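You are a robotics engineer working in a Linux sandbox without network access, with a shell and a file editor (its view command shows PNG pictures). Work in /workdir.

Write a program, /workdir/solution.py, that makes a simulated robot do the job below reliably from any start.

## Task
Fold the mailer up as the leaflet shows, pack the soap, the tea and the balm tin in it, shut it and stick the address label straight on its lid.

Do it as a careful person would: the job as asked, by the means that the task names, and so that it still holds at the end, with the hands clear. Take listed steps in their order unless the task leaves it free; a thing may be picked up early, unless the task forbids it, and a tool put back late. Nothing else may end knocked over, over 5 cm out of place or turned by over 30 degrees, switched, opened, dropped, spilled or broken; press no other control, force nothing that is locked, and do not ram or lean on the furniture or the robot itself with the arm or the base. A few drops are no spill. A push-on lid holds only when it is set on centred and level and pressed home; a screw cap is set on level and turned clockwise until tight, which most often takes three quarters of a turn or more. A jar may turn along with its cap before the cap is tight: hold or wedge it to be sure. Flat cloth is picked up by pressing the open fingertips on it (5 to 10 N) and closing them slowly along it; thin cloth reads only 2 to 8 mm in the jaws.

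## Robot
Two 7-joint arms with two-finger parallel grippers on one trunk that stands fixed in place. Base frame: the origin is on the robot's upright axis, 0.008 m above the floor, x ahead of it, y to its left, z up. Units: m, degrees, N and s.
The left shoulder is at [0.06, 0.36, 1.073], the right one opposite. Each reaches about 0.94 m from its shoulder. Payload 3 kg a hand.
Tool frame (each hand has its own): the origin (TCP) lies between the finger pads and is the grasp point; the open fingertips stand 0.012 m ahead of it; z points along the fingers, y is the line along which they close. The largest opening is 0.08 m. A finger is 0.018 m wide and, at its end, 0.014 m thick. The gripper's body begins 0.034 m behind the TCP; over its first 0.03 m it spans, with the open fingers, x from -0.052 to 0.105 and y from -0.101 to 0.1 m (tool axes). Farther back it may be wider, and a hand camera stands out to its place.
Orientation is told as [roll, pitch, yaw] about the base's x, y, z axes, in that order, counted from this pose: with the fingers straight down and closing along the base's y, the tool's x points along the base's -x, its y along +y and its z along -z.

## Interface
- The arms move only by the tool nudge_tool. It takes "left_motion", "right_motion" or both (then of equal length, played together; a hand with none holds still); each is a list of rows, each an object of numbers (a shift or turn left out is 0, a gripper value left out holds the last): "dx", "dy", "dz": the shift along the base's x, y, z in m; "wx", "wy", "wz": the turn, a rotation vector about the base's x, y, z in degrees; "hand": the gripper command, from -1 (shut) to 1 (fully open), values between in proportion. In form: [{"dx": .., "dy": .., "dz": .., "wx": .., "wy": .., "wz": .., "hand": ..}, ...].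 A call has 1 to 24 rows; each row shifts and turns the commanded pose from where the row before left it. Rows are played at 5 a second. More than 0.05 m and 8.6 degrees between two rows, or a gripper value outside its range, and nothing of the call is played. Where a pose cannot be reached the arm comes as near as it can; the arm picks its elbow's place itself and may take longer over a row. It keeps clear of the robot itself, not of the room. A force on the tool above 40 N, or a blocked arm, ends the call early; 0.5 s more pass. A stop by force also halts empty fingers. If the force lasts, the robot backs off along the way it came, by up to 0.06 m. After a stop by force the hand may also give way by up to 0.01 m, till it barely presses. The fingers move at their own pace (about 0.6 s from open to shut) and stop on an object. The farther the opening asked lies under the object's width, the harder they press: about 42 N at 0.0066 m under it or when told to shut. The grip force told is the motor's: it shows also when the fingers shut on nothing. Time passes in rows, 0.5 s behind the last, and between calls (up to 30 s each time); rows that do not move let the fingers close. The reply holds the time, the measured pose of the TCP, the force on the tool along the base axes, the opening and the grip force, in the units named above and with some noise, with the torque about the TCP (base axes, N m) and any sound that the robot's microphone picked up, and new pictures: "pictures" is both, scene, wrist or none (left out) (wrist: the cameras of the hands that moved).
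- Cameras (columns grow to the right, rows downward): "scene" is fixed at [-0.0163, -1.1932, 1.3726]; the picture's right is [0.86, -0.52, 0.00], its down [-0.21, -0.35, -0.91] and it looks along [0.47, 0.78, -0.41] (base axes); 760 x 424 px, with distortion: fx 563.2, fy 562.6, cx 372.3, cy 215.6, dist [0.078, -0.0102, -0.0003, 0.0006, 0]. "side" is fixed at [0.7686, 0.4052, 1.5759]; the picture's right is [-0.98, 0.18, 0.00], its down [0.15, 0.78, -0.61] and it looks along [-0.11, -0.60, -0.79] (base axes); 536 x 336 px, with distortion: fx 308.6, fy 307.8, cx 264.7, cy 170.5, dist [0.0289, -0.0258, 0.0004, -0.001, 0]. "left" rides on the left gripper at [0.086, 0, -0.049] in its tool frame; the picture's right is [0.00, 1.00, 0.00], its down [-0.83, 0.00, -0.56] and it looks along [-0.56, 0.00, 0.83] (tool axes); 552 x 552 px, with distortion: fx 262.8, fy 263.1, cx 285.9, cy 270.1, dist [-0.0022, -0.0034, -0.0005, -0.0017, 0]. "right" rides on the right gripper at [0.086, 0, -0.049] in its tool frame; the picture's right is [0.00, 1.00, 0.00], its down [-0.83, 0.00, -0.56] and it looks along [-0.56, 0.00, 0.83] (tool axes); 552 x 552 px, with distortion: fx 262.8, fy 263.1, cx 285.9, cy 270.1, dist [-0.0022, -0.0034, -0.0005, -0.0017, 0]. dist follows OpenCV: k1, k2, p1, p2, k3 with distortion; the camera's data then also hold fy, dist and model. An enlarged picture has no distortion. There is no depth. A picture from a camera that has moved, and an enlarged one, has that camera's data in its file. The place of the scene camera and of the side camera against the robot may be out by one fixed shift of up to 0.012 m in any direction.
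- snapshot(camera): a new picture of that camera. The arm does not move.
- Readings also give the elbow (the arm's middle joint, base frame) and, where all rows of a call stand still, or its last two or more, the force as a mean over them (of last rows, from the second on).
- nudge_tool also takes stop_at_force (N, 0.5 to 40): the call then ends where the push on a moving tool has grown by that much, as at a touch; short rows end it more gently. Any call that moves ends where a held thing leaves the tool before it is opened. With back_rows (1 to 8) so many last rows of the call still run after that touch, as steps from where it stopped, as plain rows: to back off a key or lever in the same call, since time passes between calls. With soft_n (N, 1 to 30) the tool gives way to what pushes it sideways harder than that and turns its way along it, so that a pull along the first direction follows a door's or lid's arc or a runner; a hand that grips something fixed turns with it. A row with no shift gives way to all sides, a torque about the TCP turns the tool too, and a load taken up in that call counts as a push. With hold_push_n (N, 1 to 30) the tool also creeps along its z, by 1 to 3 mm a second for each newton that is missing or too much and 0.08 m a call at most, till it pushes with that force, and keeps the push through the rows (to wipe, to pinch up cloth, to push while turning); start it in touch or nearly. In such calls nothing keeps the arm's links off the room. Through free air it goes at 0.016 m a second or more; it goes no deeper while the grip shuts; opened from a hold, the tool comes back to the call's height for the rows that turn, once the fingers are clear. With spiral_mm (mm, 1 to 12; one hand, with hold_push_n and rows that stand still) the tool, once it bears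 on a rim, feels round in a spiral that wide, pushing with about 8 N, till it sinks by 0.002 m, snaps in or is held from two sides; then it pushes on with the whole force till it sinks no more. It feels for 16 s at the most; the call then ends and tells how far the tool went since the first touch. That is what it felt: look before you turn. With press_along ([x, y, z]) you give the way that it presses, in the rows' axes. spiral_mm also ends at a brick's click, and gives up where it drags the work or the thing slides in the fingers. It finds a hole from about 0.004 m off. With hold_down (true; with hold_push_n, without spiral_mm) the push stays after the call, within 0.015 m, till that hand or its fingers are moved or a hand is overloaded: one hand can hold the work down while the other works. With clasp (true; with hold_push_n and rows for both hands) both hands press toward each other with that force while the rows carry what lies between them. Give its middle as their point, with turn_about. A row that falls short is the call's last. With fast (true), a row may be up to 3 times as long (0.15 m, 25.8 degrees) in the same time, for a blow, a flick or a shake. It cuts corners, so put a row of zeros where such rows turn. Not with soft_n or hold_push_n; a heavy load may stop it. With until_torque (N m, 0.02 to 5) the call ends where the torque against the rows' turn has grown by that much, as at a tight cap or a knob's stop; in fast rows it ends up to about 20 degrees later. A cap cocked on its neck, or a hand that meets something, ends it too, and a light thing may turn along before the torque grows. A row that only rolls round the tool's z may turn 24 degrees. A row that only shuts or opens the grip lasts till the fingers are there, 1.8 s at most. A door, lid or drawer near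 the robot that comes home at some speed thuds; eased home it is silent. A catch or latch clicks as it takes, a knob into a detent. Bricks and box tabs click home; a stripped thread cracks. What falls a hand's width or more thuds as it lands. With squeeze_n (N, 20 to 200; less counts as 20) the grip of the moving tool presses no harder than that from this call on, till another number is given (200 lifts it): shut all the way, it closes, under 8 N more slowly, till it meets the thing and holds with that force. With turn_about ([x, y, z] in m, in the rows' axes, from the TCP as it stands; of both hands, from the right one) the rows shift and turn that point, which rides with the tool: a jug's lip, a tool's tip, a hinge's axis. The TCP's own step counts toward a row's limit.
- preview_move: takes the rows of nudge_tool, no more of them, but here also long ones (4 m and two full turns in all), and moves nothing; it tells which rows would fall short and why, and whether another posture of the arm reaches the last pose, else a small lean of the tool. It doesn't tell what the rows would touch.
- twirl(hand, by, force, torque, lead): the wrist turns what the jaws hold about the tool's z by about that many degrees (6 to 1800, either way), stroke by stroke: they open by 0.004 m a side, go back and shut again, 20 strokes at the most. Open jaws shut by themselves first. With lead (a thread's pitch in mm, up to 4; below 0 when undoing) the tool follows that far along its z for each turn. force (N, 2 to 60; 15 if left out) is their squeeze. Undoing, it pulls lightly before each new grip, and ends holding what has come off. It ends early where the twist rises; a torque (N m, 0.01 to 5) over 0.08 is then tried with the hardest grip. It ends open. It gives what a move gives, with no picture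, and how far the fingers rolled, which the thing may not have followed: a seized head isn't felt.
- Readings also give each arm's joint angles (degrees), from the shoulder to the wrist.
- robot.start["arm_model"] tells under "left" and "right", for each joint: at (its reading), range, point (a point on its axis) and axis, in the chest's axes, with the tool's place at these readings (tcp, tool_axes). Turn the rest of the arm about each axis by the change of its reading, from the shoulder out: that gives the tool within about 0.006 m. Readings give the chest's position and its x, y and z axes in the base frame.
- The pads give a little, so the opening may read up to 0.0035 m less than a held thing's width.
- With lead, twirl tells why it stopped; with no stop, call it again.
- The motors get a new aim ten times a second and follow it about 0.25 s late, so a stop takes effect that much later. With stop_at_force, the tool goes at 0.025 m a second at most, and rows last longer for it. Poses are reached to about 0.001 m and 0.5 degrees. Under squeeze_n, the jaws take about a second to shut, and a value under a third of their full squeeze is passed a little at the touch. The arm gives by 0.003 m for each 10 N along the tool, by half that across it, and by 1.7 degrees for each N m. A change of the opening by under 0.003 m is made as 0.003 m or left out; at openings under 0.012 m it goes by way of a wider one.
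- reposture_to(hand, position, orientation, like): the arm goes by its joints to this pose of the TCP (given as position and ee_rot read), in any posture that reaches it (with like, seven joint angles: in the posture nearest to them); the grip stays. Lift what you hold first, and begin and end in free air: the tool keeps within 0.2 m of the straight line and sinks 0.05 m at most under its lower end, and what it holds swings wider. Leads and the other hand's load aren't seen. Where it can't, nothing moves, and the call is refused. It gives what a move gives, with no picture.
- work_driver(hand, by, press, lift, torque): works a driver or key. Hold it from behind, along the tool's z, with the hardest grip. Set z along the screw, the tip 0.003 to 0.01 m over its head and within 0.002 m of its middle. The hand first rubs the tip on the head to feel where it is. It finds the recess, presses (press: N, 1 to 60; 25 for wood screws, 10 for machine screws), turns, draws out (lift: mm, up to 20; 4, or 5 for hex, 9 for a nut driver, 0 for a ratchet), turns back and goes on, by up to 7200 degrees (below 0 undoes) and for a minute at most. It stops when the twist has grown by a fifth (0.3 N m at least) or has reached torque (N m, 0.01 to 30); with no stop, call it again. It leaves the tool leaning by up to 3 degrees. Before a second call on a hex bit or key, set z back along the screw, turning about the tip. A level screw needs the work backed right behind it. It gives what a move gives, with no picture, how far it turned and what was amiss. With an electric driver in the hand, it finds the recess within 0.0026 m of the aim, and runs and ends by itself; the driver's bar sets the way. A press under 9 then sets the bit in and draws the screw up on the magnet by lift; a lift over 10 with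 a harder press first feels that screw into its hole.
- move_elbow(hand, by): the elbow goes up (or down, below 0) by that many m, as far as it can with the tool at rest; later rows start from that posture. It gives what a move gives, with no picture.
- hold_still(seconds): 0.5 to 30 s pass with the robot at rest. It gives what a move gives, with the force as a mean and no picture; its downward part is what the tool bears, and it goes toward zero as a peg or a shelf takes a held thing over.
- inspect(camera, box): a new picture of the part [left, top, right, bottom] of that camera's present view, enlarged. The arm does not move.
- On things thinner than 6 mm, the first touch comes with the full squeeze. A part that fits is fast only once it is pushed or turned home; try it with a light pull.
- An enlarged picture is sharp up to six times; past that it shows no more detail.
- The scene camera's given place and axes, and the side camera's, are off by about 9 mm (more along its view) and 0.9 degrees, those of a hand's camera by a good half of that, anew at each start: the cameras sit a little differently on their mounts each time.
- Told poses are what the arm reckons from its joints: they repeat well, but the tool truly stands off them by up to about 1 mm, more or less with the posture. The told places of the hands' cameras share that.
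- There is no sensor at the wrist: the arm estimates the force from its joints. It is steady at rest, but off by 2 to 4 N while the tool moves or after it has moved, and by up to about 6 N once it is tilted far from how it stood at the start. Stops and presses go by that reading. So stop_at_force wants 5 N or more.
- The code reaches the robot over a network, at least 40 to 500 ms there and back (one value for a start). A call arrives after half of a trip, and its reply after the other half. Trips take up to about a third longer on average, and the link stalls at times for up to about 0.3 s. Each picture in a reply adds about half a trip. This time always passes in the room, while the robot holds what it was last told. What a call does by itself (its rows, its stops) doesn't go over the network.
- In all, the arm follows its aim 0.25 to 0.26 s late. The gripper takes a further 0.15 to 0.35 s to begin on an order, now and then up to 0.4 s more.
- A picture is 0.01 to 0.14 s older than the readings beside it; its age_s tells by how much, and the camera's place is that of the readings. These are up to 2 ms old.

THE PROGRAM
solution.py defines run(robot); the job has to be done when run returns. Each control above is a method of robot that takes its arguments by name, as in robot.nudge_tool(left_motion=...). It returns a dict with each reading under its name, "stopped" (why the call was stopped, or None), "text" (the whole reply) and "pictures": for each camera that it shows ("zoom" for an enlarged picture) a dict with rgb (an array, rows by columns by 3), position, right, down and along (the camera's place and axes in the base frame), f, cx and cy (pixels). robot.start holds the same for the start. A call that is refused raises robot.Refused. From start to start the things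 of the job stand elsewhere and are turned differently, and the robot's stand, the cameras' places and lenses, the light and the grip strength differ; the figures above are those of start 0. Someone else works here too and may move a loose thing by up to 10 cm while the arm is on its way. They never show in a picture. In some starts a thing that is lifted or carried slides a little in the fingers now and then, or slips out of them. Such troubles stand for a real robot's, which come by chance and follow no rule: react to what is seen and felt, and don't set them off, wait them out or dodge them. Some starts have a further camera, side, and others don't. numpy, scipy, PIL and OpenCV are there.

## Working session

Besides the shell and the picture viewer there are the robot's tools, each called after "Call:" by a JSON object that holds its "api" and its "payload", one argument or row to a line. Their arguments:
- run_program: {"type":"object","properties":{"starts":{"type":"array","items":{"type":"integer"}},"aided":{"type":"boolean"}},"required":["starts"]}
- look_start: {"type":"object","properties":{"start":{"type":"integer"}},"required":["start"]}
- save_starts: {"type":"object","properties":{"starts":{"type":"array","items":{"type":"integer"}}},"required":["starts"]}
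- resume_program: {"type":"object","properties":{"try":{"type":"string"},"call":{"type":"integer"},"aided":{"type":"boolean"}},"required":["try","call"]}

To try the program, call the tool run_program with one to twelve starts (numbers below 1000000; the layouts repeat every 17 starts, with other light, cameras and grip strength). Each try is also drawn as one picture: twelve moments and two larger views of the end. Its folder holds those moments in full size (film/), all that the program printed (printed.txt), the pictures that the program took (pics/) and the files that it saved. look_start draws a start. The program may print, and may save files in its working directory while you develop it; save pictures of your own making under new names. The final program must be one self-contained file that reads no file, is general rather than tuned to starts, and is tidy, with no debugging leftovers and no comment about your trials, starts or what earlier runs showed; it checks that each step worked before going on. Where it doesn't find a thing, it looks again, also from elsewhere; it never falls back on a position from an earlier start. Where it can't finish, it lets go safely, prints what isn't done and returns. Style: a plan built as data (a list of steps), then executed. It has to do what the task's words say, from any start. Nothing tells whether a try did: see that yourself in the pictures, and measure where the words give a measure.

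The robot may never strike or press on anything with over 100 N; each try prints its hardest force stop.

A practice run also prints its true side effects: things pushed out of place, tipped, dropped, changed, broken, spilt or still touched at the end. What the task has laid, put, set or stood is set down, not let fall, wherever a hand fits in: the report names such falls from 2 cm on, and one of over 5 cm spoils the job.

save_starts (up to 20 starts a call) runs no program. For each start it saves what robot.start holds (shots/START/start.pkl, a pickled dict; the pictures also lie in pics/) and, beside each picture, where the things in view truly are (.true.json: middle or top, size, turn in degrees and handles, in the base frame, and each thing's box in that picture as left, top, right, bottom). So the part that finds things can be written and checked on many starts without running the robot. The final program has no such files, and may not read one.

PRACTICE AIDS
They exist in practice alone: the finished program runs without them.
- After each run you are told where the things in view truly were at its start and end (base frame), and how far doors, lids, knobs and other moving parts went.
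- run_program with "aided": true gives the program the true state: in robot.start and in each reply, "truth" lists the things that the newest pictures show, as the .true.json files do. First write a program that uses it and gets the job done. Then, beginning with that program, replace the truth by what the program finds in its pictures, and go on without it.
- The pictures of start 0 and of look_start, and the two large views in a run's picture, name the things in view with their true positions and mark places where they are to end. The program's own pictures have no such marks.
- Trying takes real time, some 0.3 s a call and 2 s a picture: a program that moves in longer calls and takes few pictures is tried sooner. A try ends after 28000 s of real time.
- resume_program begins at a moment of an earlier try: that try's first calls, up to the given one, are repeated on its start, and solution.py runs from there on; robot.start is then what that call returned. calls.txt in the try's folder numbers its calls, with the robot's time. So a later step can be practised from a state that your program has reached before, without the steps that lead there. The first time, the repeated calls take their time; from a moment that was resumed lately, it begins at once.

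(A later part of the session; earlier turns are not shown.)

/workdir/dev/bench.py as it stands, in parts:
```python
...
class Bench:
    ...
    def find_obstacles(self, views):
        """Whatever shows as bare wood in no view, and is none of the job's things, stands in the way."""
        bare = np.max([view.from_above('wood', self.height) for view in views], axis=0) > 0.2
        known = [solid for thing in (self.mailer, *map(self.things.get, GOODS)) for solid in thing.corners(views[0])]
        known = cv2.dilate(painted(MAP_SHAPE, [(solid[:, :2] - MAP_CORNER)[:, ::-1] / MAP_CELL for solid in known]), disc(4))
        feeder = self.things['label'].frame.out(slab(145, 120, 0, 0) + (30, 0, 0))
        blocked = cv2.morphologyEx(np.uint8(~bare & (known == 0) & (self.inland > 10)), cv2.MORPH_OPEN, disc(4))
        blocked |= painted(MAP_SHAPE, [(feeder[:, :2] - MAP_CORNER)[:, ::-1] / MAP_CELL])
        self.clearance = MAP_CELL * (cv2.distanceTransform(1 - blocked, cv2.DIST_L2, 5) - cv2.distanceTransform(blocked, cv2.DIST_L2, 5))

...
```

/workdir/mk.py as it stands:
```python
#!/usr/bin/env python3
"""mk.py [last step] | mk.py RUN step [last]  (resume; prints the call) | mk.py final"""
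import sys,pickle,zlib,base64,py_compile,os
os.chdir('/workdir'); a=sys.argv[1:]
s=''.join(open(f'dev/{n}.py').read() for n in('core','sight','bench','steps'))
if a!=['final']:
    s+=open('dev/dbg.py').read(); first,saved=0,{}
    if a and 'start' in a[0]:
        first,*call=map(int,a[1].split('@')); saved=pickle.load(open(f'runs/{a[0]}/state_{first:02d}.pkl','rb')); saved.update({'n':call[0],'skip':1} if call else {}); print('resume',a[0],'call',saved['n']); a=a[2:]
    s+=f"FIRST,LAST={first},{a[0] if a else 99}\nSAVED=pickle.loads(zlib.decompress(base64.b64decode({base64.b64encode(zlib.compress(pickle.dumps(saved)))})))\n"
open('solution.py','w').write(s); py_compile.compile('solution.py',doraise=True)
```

```bash
cd /workdir && sed -n 381,720p dev/steps.py
```

```text
def roll_side(rig, box, hand):
    """Stands the outer wall up, rolls the inner wall over the ears and works its tabs into their slots."""
    crease = box.sub((SIDE[hand] * 103.3, 0, 1.5), (SIDE[hand], 0, 0))

    def finger(out, height, gap, lean, across):
        return crease.pose((out, -8, height), (0, -1, 0), gap, leaning(lean, -np.interp(height, (20, 40), (2, 8))), (0, across, TIP), (1, 0, 0))

    def shove(out, height, gap=12):
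        return finger(out, height, gap, np.interp(out, (50, 100), (20, 10)), -gap / 2 - 14)

    def straddle(out, height, gap, lean):
        return finger(out, height, gap, lean, -gap / 2)

    def pinch(width, lean, height=15):
        return finger(1.5, height, 0, lean, width / 2)

    rig.travel(hand, shove(118, 40), box.origin[2] + 110, [shove(0, 100), pinch(10, 0)])
    rig.move({hand: [shove(100 * cos(angle), 100 * sin(angle)) for angle in range(30, 91, 10)]})
    rig.move({hand: [shove(-40 * sin(angle), 58 + 40 * cos(angle), 60) for angle in range(0, 81, 20)]
              + [straddle(-38, 60, 60, 20), straddle(-38, 47, 60, 20), straddle(-34, 35, 60, 15)]}, step=8)
    rig.move({hand: [straddle(-34, 35, 44, 15), straddle(-27, 24, 36, 12), straddle(-23, 18, 28, 9)]}, step=5)
    rig.heard = ''
    for _ in range(3):
        for width, lean in ((24, 9), (19, 15), (15, 20), (13, 10), (11, 4), (10, 0)):
            rig.move({hand: pinch(min(width, rig.gap(hand)), lean)}, swing=2, snags=1)
        for height in (10, 6, 15):
            rig.move({hand: pinch(10, 0, height)}, step=2, snags=1)
        if rig.heard.count('click') >= 2:
            break
    rig.grip(hand, 40)
    rig.move({hand: [finger(18, 15, 40, 10, 20), finger(30, 85, 40, 10, 20)]})
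    stand_aside(rig, box, hand)


def lock_first_side(rig, bench, hand):
    holder = OTHER[hand]
    hold_both_walls(rig, bench, holder)
    roll_side(rig, bench.mailer.frame, hand)
    rig.grip(holder, 40)
    rig.move({holder: raised(rig.aim[holder], 70)})


def lock_second_side(rig, bench, hand):
    box, holder = bench.mailer.frame, OTHER[hand]
    take_wall(rig, bench, holder)
    brace_wall(rig, box, holder, 89)
    roll_side(rig, box, hand)
    leave_wall(rig, box, holder, 85)


# The goods

def pack(rig, bench, name):
    good, thing, box = GOODS[name], bench.things[name], bench.mailer.frame
    hand = 'left' if box.into(thing.frame.origin)[0] < 0 else 'right'
    back = pick_up(rig, bench, hand, name)
    rig.travel(hand, box.pose((SIDE[hand] * 270, -20, 100), (0, -1, 0), 0), bench.height + 112)
    check_held(rig, hand, name)
    height = 13 + good.width / 2 * abs(sin(good.lean)) if good.lean else 26
    set_down(rig, hand, name, box.pose((good.place, min(2 - back, -2 - back / 2), height), (0, -1, 0), 0, leaning(good.lean)), bench.height + 100)


def check_packed(bench, name):
    good, box = GOODS[name], bench.mailer.frame
    packed = Thing(good.tint, lambda *_: [good.solid], 20, yaw=box.yaw + 90, **dict(zip('xyz', box.out((good.place, 0, 3)))))
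    if packed.showing(bench.views) < 0.2:
        raise Trouble(f'the {name} does not show in the box')
    bench.things[name] = packed


# The lid

def lid_frame(box, angle):
    """On the lid's crease: y is the lid's outer normal and z runs along the lid, which stands upright at angle 0."""
    return box.sub((0, 53.3, 56.3), (1, 0, 0), (0, cos(angle), sin(angle)), (0, -sin(angle), cos(angle)))


def side_hold(box, hand, gap):
    return box.pose((SIDE[hand] * 100, -15, 38), (0, -1, 0), gap, leaning(0, -30))


def take_side(rig, box, hand):
    rig.travel(hand, drawn_back(side_hold(box, hand, 44), 45), box.origin[2] + 130)
    rig.move({hand: side_hold(box, hand, 44)}, step=10)
    pinch_board(rig, hand, 'side wall', 9.7)
    rig.move({hand: raised(rig.aim[hand], -5)}, step=3)


def leave_side(rig, box, hand):
    rig.move({hand: side_hold(box, hand, 0)}, step=3)
    rig.grip(hand, 44)
    away = drawn_back(rig.aim[hand], 45)
    rig.move({hand: [away, away._replace(p=away.p + box.axes @ (SIDE[hand] * 130, 0, 40))]})


def bend_flap(rig, hand, crease, lean, camera, height):
    """Breaks the crease of a flap of the lid. In the crease's frame the flap starts along z and folds towards -y."""
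    def hold(angle, gap=0):
        flap = crease.sub(y=(0, cos(angle), sin(angle)), z=(0, -sin(angle), cos(angle)))
        return flap.pose((0, 0, 30), (camera, 0, 0), gap, leaning(lean), (0, 0, 0))

    rig.travel(hand, drawn_back(hold(0, 70), 45), height, [hold(0), hold(88)])
    rig.move({hand: hold(0, 70)})
    pinch_board(rig, hand, 'flap')
    rig.move({hand: [hold(angle) for angle in [*range(8, 89, 8), *range(80, 47, -8)]]})
    rig.grip(hand, 38)
    rig.move({hand: drawn_back(hold(48, 38), 50)})


def sweep_flap(rig, hand, crease, lean, height):
    """Pushes a bent flap past square with one fingertip, the other finger behind the lid."""
    def push(angle):
        point = (0, -34 * sin(angle) + 1.5 * cos(angle), 34 * cos(angle) + 1.5 * sin(angle))
        return crease.pose(point, (1, 0, 0), 38, leaning(lean), (9 * np.sign(lean), np.interp(angle, (60, 100), (28, 19)), TIP), (0, -1, 0))

    rig.travel(hand, drawn_back(push(45), 40), height, [push(150)])
    rig.move({hand: [push(angle) for angle in range(45, 109, 9)]}, step=8)


def fold_wing(rig, bench, hand):
    """Pinches a wing flat on the lid, so that it springs back square."""
    box, side = bench.mailer.frame, SIDE[hand]
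    crease = lid_frame(box, bench.lid_angle).sub((side * 92.3, 0, 60), (0, 0, 1), (0, 1, 0), (side, 0, 0))

    def pinch(width, gap, height=-29):
        return crease.pose((0, 1.5, height), (1, 0, 0), gap, leaning(20), (9, width / 2, TIP), (0, 1, 0))

    take_side(rig, box, OTHER[hand])
    if bench.mailer.state[f'{hand} wing'] < 30:
        bend_flap(rig, hand, crease, 52, -1, bench.height + 230)
    sweep_flap(rig, hand, crease, 20, bench.height + 230)
    rig.move({hand: [pinch(34, 34, -17), pinch(28, 28, -24), pinch(18, 18), pinch(8, 0)]}, step=4)
    pinch_board(rig, hand, 'folded wing', 6)
    rig.move({hand: [pinch(26, 30), pinch(56, 62), pinch(56, 62, 42), raised(pinch(56, 62, 70), 60)]}, step=8)
    leave_side(rig, box, OTHER[hand])


def fold_tuck(rig, bench, hand):
    """Bends the tuck flap past square and draws the lid forward by it."""
    box, start = bench.mailer.frame, bench.lid_angle

    def crease(u, lid):
        return lid_frame(box, lid).sub((SIDE[hand] * u, 0, 101.8), (SIDE[hand], 0, 0))

    def straddle(lid, gap=38, tuck=111):
        slant = max(0, lid * 0.8)
        reach = (38 * cos(slant) - 2) / sin(tuck)
        point = (0, -reach * sin(tuck) + 1.5 * cos(tuck), reach * cos(tuck) + 1.5 * sin(tuck))
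        return crease(10, lid).pose(point, (1, 0, 0), gap, leaning(0, slant), (0, 19, TIP), (0, -1, 0))

    take_side(rig, box, OTHER[hand])
    if bench.mailer.state['tuck flap'] < 30:
        bend_flap(rig, hand, crease(66, start), -4, 1, bench.height + 230)
    sweep_flap(rig, hand, crease(10, start), 0, bench.height + 230)
    rig.move({hand: straddle(start + 3)})
    leave_side(rig, box, OTHER[hand])
    rig.move({hand: [straddle(lid) for lid in np.linspace(start + 8, 42, 11)]})
    rig.move({hand: [straddle(42, gap) for gap in (50, 65, 80, 80)] + [raised(straddle(35, 80), 70)]}, step=6)


def shut_lid(rig, bench):
    """The right hand stops the box from sliding and pushes the lid; the left one steers the tuck flap in and presses it home."""
    box = bench.mailer.frame

    def guide(lid, tuck, reach=32):
        point = lid_frame(box, lid).out((-15, -reach * sin(tuck) + 1.5 * cos(tuck), 101.8 + reach * cos(tuck) + 1.5 * sin(tuck)))
        return box.pose(box.into(point), (-0.3, -1, 0), 20, leaning(-8, -np.clip(lid + tuck - 90, 0, 36)), (-9, 24, TIP), (-1, 0, 0))

    def push(lid, u=0, v=53):
        lean = np.interp(lid, (50, 75), (0, 10))
        return box.pose((u, v, 57), (0, 1, 0), 80, leaning(0, -lean), (-9, 0, TIP - 61 + 45 * cos(lid - lean) / sin(lid - lean)))

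    rig.travel('left', guide(bench.lid_angle + 2, 25), bench.height + 220, [guide(64, 110)])
    rig.move({'left': [guide(lid, tuck) for lid, tuck in ((bench.lid_angle + 6, 57), (36, 65), (48, 71))]}, step=5, swing=4)
    rig.travel('right', push(44, 190, 90), bench.height + 140, [push(44), push(80)])
    rig.move({'right': push(44, 0, 90)})
    rig.move({'right': [push(45), push(49)]}, step=8)
    for lid, tuck in ((53, 92), (58, 110), (64, 110)):
        rig.move({'left': guide(lid, tuck), 'right': push(lid + 1)}, step=5, swing=4)
    rig.move({'left': guide(73, 108, 18), 'right': push(76)}, step=3)
    rig.move({'left': [guide(73, 60, 30), drawn_back(guide(73, 60, 30), 30)]})
    rig.move({'right': push(81)}, step=3)
    rig.move({'right': [push(50, 0, 60), push(44, 0, 110), push(44, 190, 110), raised(push(44, 220, 60), 100)]})
    home = box.pose((0, -38, 57.8), (0, -1, 0), 60, leaning(0, -8), (9, 0, TIP))
    rig.move({'left': raised(home, 45)})
    rig.move({'left': [raised(home, -8), raised(home, -8), raised(home, 45)]}, step=5)


# The label

def label_hold(frame, hand, back, height, gap=0):
    """The hand on the near end of a label whose length runs along the frame's x."""
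    return frame.pose((-back, 0, height), (0, -SIDE[hand], 0), gap, (cos(43), 0, -sin(43)))


def label_place(bench):
    return bench.mailer.frame.sub((0, 1.5, 57), (0, 1, 0), (-1, 0, 0))


def take_label(rig, bench):
    """Peels the label off the feeder with a hand that has room for it; tells which."""
    wrist = bench.things['label'].frame.out((-270, 0, 0))
    hand = min(HANDS, key=lambda hand: abs(apart(wrist, rig.arms[hand].points[0]) - 490))
    rig.travel(OTHER[hand], Pose(np.array([380, -680 * SIDE[OTHER[hand]], 1080]), DOWNWARD, 20), bench.height + 200)
    frame = hover(rig, bench, hand, 'label', lambda frame: frame.pose((-40, 0, LABEL_HEIGHT + 100), (-1, 0, 0), 80))
    hold = partial(label_hold, frame.sub((0, 0, LABEL_HEIGHT)), hand)
    rig.travel(hand, hold(70, 0, 30), bench.height + 165, [hold(31, 0), hold(13, 110)])
    rig.move({hand: hold(31, 0, 30)}, step=8)
    pinch_board(rig, hand, 'label', 2.8)
    rig.move({hand: [hold(13, 60), hold(13, 110)]}, step=5)
    return hand


def stick_label(rig, bench):
    """One hand lays the label's far end on the lid; the other pins it there, and dabs it down when the first has slipped off."""
    lid, hand = label_place(bench).sub((3, 0, 0)), take_label(rig, bench)
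    hold, helper = partial(label_hold, lid, hand), OTHER[hand]

    def dab(along, height, gap, lean=0):
        return lid.pose((along, 0, height), (1, 0, 0), gap, leaning(lean), (9 * np.sign(lean), 0, TIP))

    rig.travel(hand, hold(8, 70), lid.origin[2] + 120, [hold(28, 14)])
    rig.move({hand: [hold(*place) for place in ((8, 54), (11, 50), (19, 40), (24, 30), (27.5, 20), (29, 15))]}, step=3)
    stand_aside(rig, bench.mailer.frame, helper)
    rig.travel(helper, drawn_back(dab(34, 0, 20, 26), 30), lid.origin[2] + 120, [dab(-34, 0, 20)])
    rig.move({helper: [dab(34, 4, 20, 26), dab(34, -8, 20, 26)]}, step=5)
    rig.move({hand: [hold(23.5, 21, 16)] * 4})
    rig.move({hand: [hold(30, 19, 16), hold(46, 19, 16)]}, step=2)
    rig.move({hand: [hold(70, 19, 16), hold(80, 50, 16)]}, step=8)
    rig.move({hand: label_hold(lid.sub((0, -250 * SIDE[hand], 0)), hand, 0, 100, 16)})
    stand_aside(rig, bench.mailer.frame, hand)
    rig.move({helper: dab(34, 17, 20, 26)})
    rig.move({helper: [dab(along, height, gap) for gap in (4, 30) for along in (33, 16, 0, -16, -33) for height in (10, -6, -6, 10)]}, step=6)
    rig.move({helper: raised(rig.aim[helper], 60)})


def check_label(bench):
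    lid, white = label_place(bench), bench.things['label']
    stuck = Thing(white.tint, white.solids, white.level, yaw=lid.yaw, **dict(zip('xyz', lid.out((0, 0, -LABEL_HEIGHT)))))
    if stuck.showing(bench.views) < 0.4:
        raise Trouble('the label does not show on the lid')
    if stuck.fit(bench.views, {'x': 8, 'y': 8, 'z': 2, 'yaw': 8}) < 0.5 or abs(wrap(stuck.frame.yaw - lid.yaw)) > 6:
        raise Trouble('the label is not straight')


# The plan. `folds` tells what a look after the step must show: (lowest, usual, highest) angle of each crease.

Step = namedtuple('Step', 'title action arguments folds locks felt check', defaults=((), None, False, False, None))


def ears_in(hand):
    return {f'{hand} front ear': (60, 90, 120), f'{hand} back ear': (60, 86, 120)}


def side_bent(hand):
    return {f'{hand} outer wall': (18, 32, 55)}


def side_locked(hand):
    return {f'{hand} outer wall': (80, 90, 100), f'{hand} wall top': (60, 81, 100), f'{hand} inner wall': (75, 99, 120),
            'front wall': (75, 89, 120), 'back wall': (75, 89, 120), 'base': (-6, 0, 6), **ears_in(hand)}


PLAN = [
    Step('find the things', survey),
    *(Step(f'move the {name} out of the way', clear_away, (name,)) for name in GOODS),
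    Step("slide the blank over the table's edge", slide_over_edge),
    Step('break the back crease', rock_blank, (), {'back wall': (5, 13, 30), 'lid': (-10, 0, 10)}),
    Step('slide the blank back', slide_inland),
    Step('fold the front wall up', fold_front, (), {'front wall': (55, 70, 88)}),
    Step('fold the back wall up', fold_back, (), {'back wall': (55, 68, 88), 'lid': (-35, -15, 0), 'base': (-6, 0, 12)}),
    Step('turn the front wall to the robot', turn_tray, (), {}, felt=True),
    Step('fold the left ears in', fold_ears, ('left',), ears_in('left'), felt=True),
    Step('fold the right ears in', fold_ears, ('right',), ears_in('right'), felt=True),
    Step('bend the right side up', lift_side, ('right',), side_bent('right')),
    Step('lock the right side', lock_first_side, ('right',), side_locked('right'), locks=True),
    Step('bend the left side up', lift_side, ('left',), side_bent('left')),
    Step('lock the left side', lock_second_side, ('left',), side_locked('left'), locks=True),
    *(Step(f'pack the {name}', pack, (name,), {}, check=check_packed) for name in GOODS),
    *(Step(f'fold the {hand} wing', fold_wing, (hand,), {f'{hand} wing': (78, 95, 125)}) for hand in HANDS),
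    Step('fold the tuck flap', fold_tuck, ('left',), {'lid': (5, 20, 35), 'tuck flap': (45, 62, 85)}),
    Step('shut the lid', shut_lid, (), {'lid': (84, 92, 130), 'tuck flap': (60, 88, 130)}, locks=True),
    Step('stick the label on', stick_label, (), {'lid': (84, 92, 130)}, check=check_label),
]


def let_go(rig):
    """Puts back what a hand carries, opens the hands and draws them clear."""
    for hand in HANDS:
        try:
            origin = rig.loads.pop(hand, None)
            if origin and rig.gap(hand) > 15:
                rig.travel(hand, raised(origin, 20), origin.p[2] + 220)
                rig.move({hand: origin}, step=5, stop_at_force=12)
            rig.aim[hand] = rig.measured(hand)
            rig.grip(hand, min(rig.gap(hand) + 25, 80), squeeze_n=200, snags=1)
            rig.move({hand: drawn_back(rig.aim[hand], 60)}, step=8, snags=1)
        except (Trouble, rig.robot.Refused) as trouble:
            print(f'The {hand} hand does not come clear: {trouble}.')
    rig.rest()


def carry_out(rig, bench, step):
    """Tries a step up to three times; tells whether it is done."""
    for _ in range(3):
        try:
            step.action(rig, bench, *step.arguments)
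            hopeful = True
        except (Trouble, rig.robot.Refused) as trouble:
            print(f'Could not {step.title}: {trouble}.')
            let_go(rig)
            hopeful = step.folds is not None and not step.felt
        try:
            if step.folds is not None:
                bench.look(step.folds)
            if step.check:
                step.check(bench, *step.arguments)
        except (Trouble, rig.robot.Refused) as trouble:
            print(f'After trying to {step.title}, {trouble}.')
            rig.rest()
            continue
        if hopeful:
            bench.fix(step.folds if step.locks else {})
            return True
    return False


def run(robot):
    rig = Rig(robot)
    bench = Bench(rig)
    for index, step in enumerate(PLAN):
        if not carry_out(rig, bench, step):
            print('Not done: ' + '; '.join(later.title for later in PLAN[index:]) + '.')
            return
    print('The mailer is folded, packed, shut and labelled.')
```

```bash
cd /workdir && cat dev/dbg.py && cat tools/brief.sh tools/sec.sh && cat dev/off.py && ls runs | tail -12
```

```text
# ---------------------------------------------------------------- development helpers
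np.set_printoptions(precision=1, suppress=True, linewidth=200)
import time,traceback,pickle,base64,zlib,builtins; T0=time.time()
SH={'right inner wall':'RI','right wall top':'RT','right outer wall':'RO','left inner wall':'LI','left wall top':'LT','left outer wall':'LO','right front ear':'RFe','left front ear':'LFe','right back ear':'RBe','left back ear':'LBe','front wall':'F','back wall':'B','lid':'Lid','tuck flap':'Tk','left lid wing':'LW','right lid wing':'RW','left wing':'LW','right wing':'RW','base':'t'}
def log(*a):
    with open('log.txt','a') as fh: builtins.print(*a,file=fh)
def print(*a): t=' '.join(map(str,a)); log('!!',t); t[:3] in('Not','The') and builtins.print(t[:40])
class Spy:
    def __init__(s,robot,saved):
        s.r=robot; s.start={**saved.get('start',{}),**robot.start}; s.Refused=robot.Refused; s.T=saved.get('T',{}); s.n=saved.get('n',0); s.seen={}; s.note(robot.start); s.bench=None; s.pics=[]
    def note(s,r):
        new={t['name']:t for t in r.get('truth') or []}; s.T.update(new)
        for wall in('front','back'):
            for sd in('left','right'):
                e=new.get(f'mailer {sd} {wall} ear'); k=f'mailer {wall} wall'
                if e and k not in new and 'mailer' in s.T and 'axis' in e:
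                    a=np.array(e['axis']); a=a*np.sign(a[2]+1e-9); y=s.T['mailer']['yaw']
                    if a[2]>.3: s.T[k]={'moves':1,'now':np.degrees(np.arctan2(a[2],(a@(-sin(y),cos(y),0))*(1 if wall=='back' else -1)))}
    def folds(s): return {SH[k[7:]]:round(x['now']) for k,x in s.T.items() if 'moves' in x and k[7:] in SH}
    def off(s):
        if 'mailer' not in s.T: return ''
        M=s.bench.mailer.frame; m=s.T['mailer']; q=M.into(np.array(m['centre'])*1000); return f"{q[0]:.0f},{q[1]:.0f} {wrap(m['yaw']-M.yaw):.0f} t{m['tilt']}"
    def __getattr__(s,name):
        def f(**k):
            if s.n>2500 or time.time()-T0>3000: raise SystemExit('watchdog')
            r=getattr(s.r,name)(**k); s.n+=1; s.note(r)
            if name=='snapshot': s.pics=s.pics[-1:]+list(r['pictures'].values()); return r
            tag='/'.join([x.name for x in traceback.extract_stack()[4:-1] if x.name not in('move','run','<module>','carry_out','_carry','_look','<listcomp>')][-2:])
            with open('joints.txt','a') as fh: builtins.print(s.n,name[:5],'|'.join(' '.join(f'{a:4.0f}' for a in r[h+'_joint angles']) for h in HANDS),tag,file=fh)
            now={k:v for k,v in s.folds().items() if abs(v-s.seen.get(k,0))>2}; s.seen.update(now)
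            F='|'.join(','.join(f'{x:.0f}' for x in np.array(r[h+'_wrist_force'])@s.bench.mailer.frame.axes) if np.linalg.norm(r[h+'_wrist_force'])>5 else '' for h in HANDS)
            ex=' | '.join(l for l in r['text'].split('\n') if name=='nudge_tool' and not l.startswith(('left_','right_','time_s','chest')) and 'joints allow' not in l and 'stops so far' not in l)[:110]
            if now or ex or len(F)>1 or 'grip' in tag: log(f' {s.n} {tag}',' '.join(f'{k}={v}' for k,v in sorted(now.items())),'|'+s.off()+'|'+F,*([f"g{r[h+'_gripper_width']*1000:.1f}" for h in HANDS if h+'_motion' in k] if 'grip' in tag or 'roll' in tag else []),'>>'+ex if ex else '')
            return r
        return f
def dump(views,things,name):
    ims=[]
    for p,v in zip(SPY.pics[-len(views):],views[-2:]):
        im=np.ascontiguousarray(p['rgb'][...,::-1])
        for t in things:
            for x in t.corners(v): cv2.polylines(im,[cv2.convexHull(np.int32(v.project(x).clip(-5000,5000)*8))],True,(255,0,255),1,cv2.LINE_AA,3)
        ims.append(im[100:440,50:510])
    cv2.imwrite(f'{name}_{SPY.n:03d}.jpg',np.hstack(ims))
_fit=Thing.fit
def _f(self,views,*a,**k): self.share=_fit(self,views,*a,**k); self.views=views; return self.share
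Thing.fit=_f
_l=Bench.look
def _look(self,*a,**k):
    try: return _l(self,*a,**k)
    finally:
        m=self.mailer; T=SPY.folds()
        if hasattr(m,'views'): log(f' {SPY.n} LOOK {m.share:.2f} off {SPY.off()}',' '.join(f"{SH[n]}={m.state[n]:.0f}"+(f"({T[SH[n]]})" if abs(T.get(SH[n],m.state[n])-m.state[n])>2.5 else '') for n in sorted(self.loose))); dump(m.views,[m],'look')
Bench.look=_look
_s=Bench.settle
def _settle(self,name,views,*a,**k):
    r=_s(self,name,views,*a,**k); t=self.things[name]; x=SPY.T.get(name.replace('label','address label'))
    log(f' {SPY.n} SETTLE {name} {r} {t.share:.2f}',t.frame.origin[:2].round(),*([np.array(x['centre'][:2])*1000-t.frame.origin[:2]] if x else [])); dump(views,[t],'settle'); return r
Bench.settle=_settle
_cl=check_label
def _check(bench):
    def fit(t,views,*a,**k):
        r=_fit(t,views,*a,**k); L=label_place(bench); log(' LABEL',round(r,2),L.into(t.frame.out((0,0,LABEL_HEIGHT))),round(wrap(t.frame.yaw-L.yaw),1)); dump(views,[t],'label'); return r
    Thing.fit=fit
    try: _cl(bench)
    finally: Thing.fit=_f
PLAN[-1]=PLAN[-1]._replace(check=_check)
_c=carry_out
def carry_out(rig,bench,step):
    i=FIRST+PLAN.index(step); SPY.bench=bench
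    if SAVED.get('bench'):
        B=SAVED.pop('bench'); bench.mailer.state=B.pop('mailer')
        for n,x in B.pop('things').items(): bench.things[n].state=x
        for k,v in B.items(): setattr(bench,k,Frame(*v) if isinstance(v,tuple) else v)
        bench.cells=map_cells(bench.height)
        if SAVED.get('skip'): step=step._replace(action=lambda *a:None)
    B={k:(v.origin,v.axes) if isinstance(v,Frame) else v.astype('f2').astype('f4') if k in('inland','clearance') and v is not None else v for k,v in vars(bench).items() if k not in('rig','cells','views')}
    B.update(mailer=bench.mailer.state,things={n:t.state for n,t in bench.things.items()})
    pickle.dump({'bench':B,'n':SPY.n,'T':SPY.T,'start':{'arm_model':SPY.start['arm_model']}},open(f'state_{i:02d}.pkl','wb'))
    if i>=LAST: print('stopped before',i,'call',SPY.n); return False
    log(f'== {i} {step.title} (call {SPY.n})'); r=_c(rig,bench,step)
    if i==0 and r: log('table',bench.table.origin,round(bench.table.yaw,1),'box',bench.box_spot.origin[:2],'turn',bench.turning_spot.origin[:2],'flat',bench.flat_spot.origin[:2],'edge',bench.edge_spot.origin[:2])
    return r
_r=run
def run(robot):
    global SPY,PLAN
    SPY=Spy(robot,SAVED); PLAN=PLAN[FIRST:]; _r(SPY)
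#!/bin/bash
# brief.sh RUNPREFIX : last step reached, troubles
for d in /workdir/runs/$1*; do echo "# $(basename $d): $(grep '^==' $d/log.txt | tail -1) | $(grep '^table' $d/log.txt)"; grep -n '^!!\|LABEL\|>>stop\|out of reach' $d/log.txt | grep -v 'Not done\|left the tool' | sed 's/(the readings.*//; s/the force on the tool passed its limit/F/' | cut -c1-190 | head -${2:-8}; done
#!/bin/bash
# sec.sh RUN from to : log lines by call number, only those that say something
awk -v a=$2 -v b=$3 '{if($1+0>0)n=$1+0} n>=a&&n<=b' /workdir/runs/$1/log.txt | grep "=\|>>\|!!\|SETTLE\|LABEL\|${4:-@@@}" | sed 's/(the readings.*//; s/the force on the tool/F/; s/; the commanded.*//; s/passed its limit//; s/, approached as far as the arm can: row [0-9]*//' | cut -c1-150
import sys,pickle,glob,json,time
exec(''.join(open(f'/workdir/dev/{n}.py').read() for n in('core','sight','bench')))
np.set_printoptions(precision=1,suppress=True,linewidth=200)
def overlay(pic,view,things,k=1):
    im=cv2.resize(np.ascontiguousarray(pic['rgb'][...,::-1]),None,fx=k,fy=k)
    for t in things:
        for s in t.corners(view): cv2.polylines(im,[cv2.convexHull(np.int32(((view.project(s)+.5)*k-.5).clip(-5000,5000)*8))],True,(255,0,255),1,cv2.LINE_AA,3)
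    return im
def grid(ims,n,f='/tmp/m.png'):
    ims=ims+[ims[0]*0]*(-len(ims)%n); cv2.imwrite(f,np.vstack([np.hstack(ims[i:i+n]) for i in range(0,len(ims),n)]))
def plan_map(b):
    im=np.zeros((*MAP_SHAPE,3),np.uint8); im[b.inland>0]=(110,160,200); im[(b.inland>0)&(b.intrusion(b.cells)>0)]=(90,120,150); im[b.clearance<0]=(40,40,40)
    def draw(S,c,t=1):
        for s in S: cv2.polylines(im,[cv2.convexHull(np.int32((s[:,:2]-MAP_CORNER)[:,::-1]/MAP_CELL))],True,c,t)
    F=mailer_faces(b.mailer.state,UP*500)
    draw([b.mailer.frame.out(f) for f in F],(0,160,0)); draw([b.flat_spot.out(f) for f in F],(255,255,255)); draw([b.box_spot.out(F[0])],(255,0,255))
    for n,c in zip(GOODS,((0,255,255),(255,0,0),(0,0,255))):
        t=b.things[n]; draw([t.frame.out(GOODS[n].solid)],c)
        if b.intrusion(t.frame.origin)>0:
            p=b.parking_place(n,'left' if t.state['y']>-100 else 'right'); t.state.update(x=p[0],y=p[1],yaw=b.table.yaw); draw([t.frame.out(GOODS[n].solid)],c,2)
    return np.ascontiguousarray(im[::-1,::-1])
def load_pic(f):
    p=json.load(open(f[:-4]+'.json')); p['rgb']=cv2.imread(f)[...,::-1]; return p
def load_bench(run,i):
    S=pickle.load(open(f'/workdir/runs/{run}/state_{i:02d}.pkl','rb')); B=S['bench']; b=Bench(None); b.mailer.state=B.pop('mailer')
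    for n,x in B.pop('things').items(): b.things[n].state=x
    for k,v in B.items(): setattr(b,k,Frame(*v) if isinstance(v,tuple) else v)
    b.cells=map_cells(b.height); b.T=S['T']; b.n=S['n']; b.pics=S.get('pics'); return b
def edge_overlay(pic,view,t,k=3,half=130):
    im=overlay(pic,view,[],k)
    c=view.project(np.vstack(t.corners(view))); m=painted(im.shape[:2],[(view.project(s)+.5)*k-.5 for s in t.corners(view)])
    im[(cv2.dilate(m,disc(1))-m)>0]=(255,0,255)
    for s in t.edges(view,4)[2]: cv2.circle(im,tuple(np.int32((s+.5)*k)),1,(0,0,255),-1)
    x,y=np.int32(np.clip((c.min(0)+c.max(0))/2,half,552-half)); return im[(y-half)*k:(y+half)*k,(x-half)*k:(x+half)*k]
def pics_by_call(run):
    calls=[int(l.split()[0]) for l in open(f'/workdir/runs/{run}/calls.txt') if 'snapshot' in l]
    fs=sorted(glob.glob(f'/workdir/runs/{run}/pics/*.png'),key=lambda f:int(f.split('/')[-1].split('_')[0]))
    fs=[f for f in fs if '/000_' not in f]
    return dict(zip(calls[::-1],fs[::-1]))
def true_err(b):
    M=b.mailer.frame; m=b.T['mailer']; q=M.into(np.array(m['centre'])*1000)
    return np.array([q[0],q[1],wrap(m['yaw']-M.yaw)])
089_start24
090_start24
091_start17
091_start18
091_start19
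091_start20
091_start21
091_start22
092_start17
092_start19
092_start20
092_start22
```

```bash
cd /workdir && sed -i 's/slab(145, 120, 0, 0) + (30, 0, 0)/slab(150, 135, 0, 0) + (32, 0, 0)/' dev/bench.py && ./mk.py
```

```text
(no output)
```

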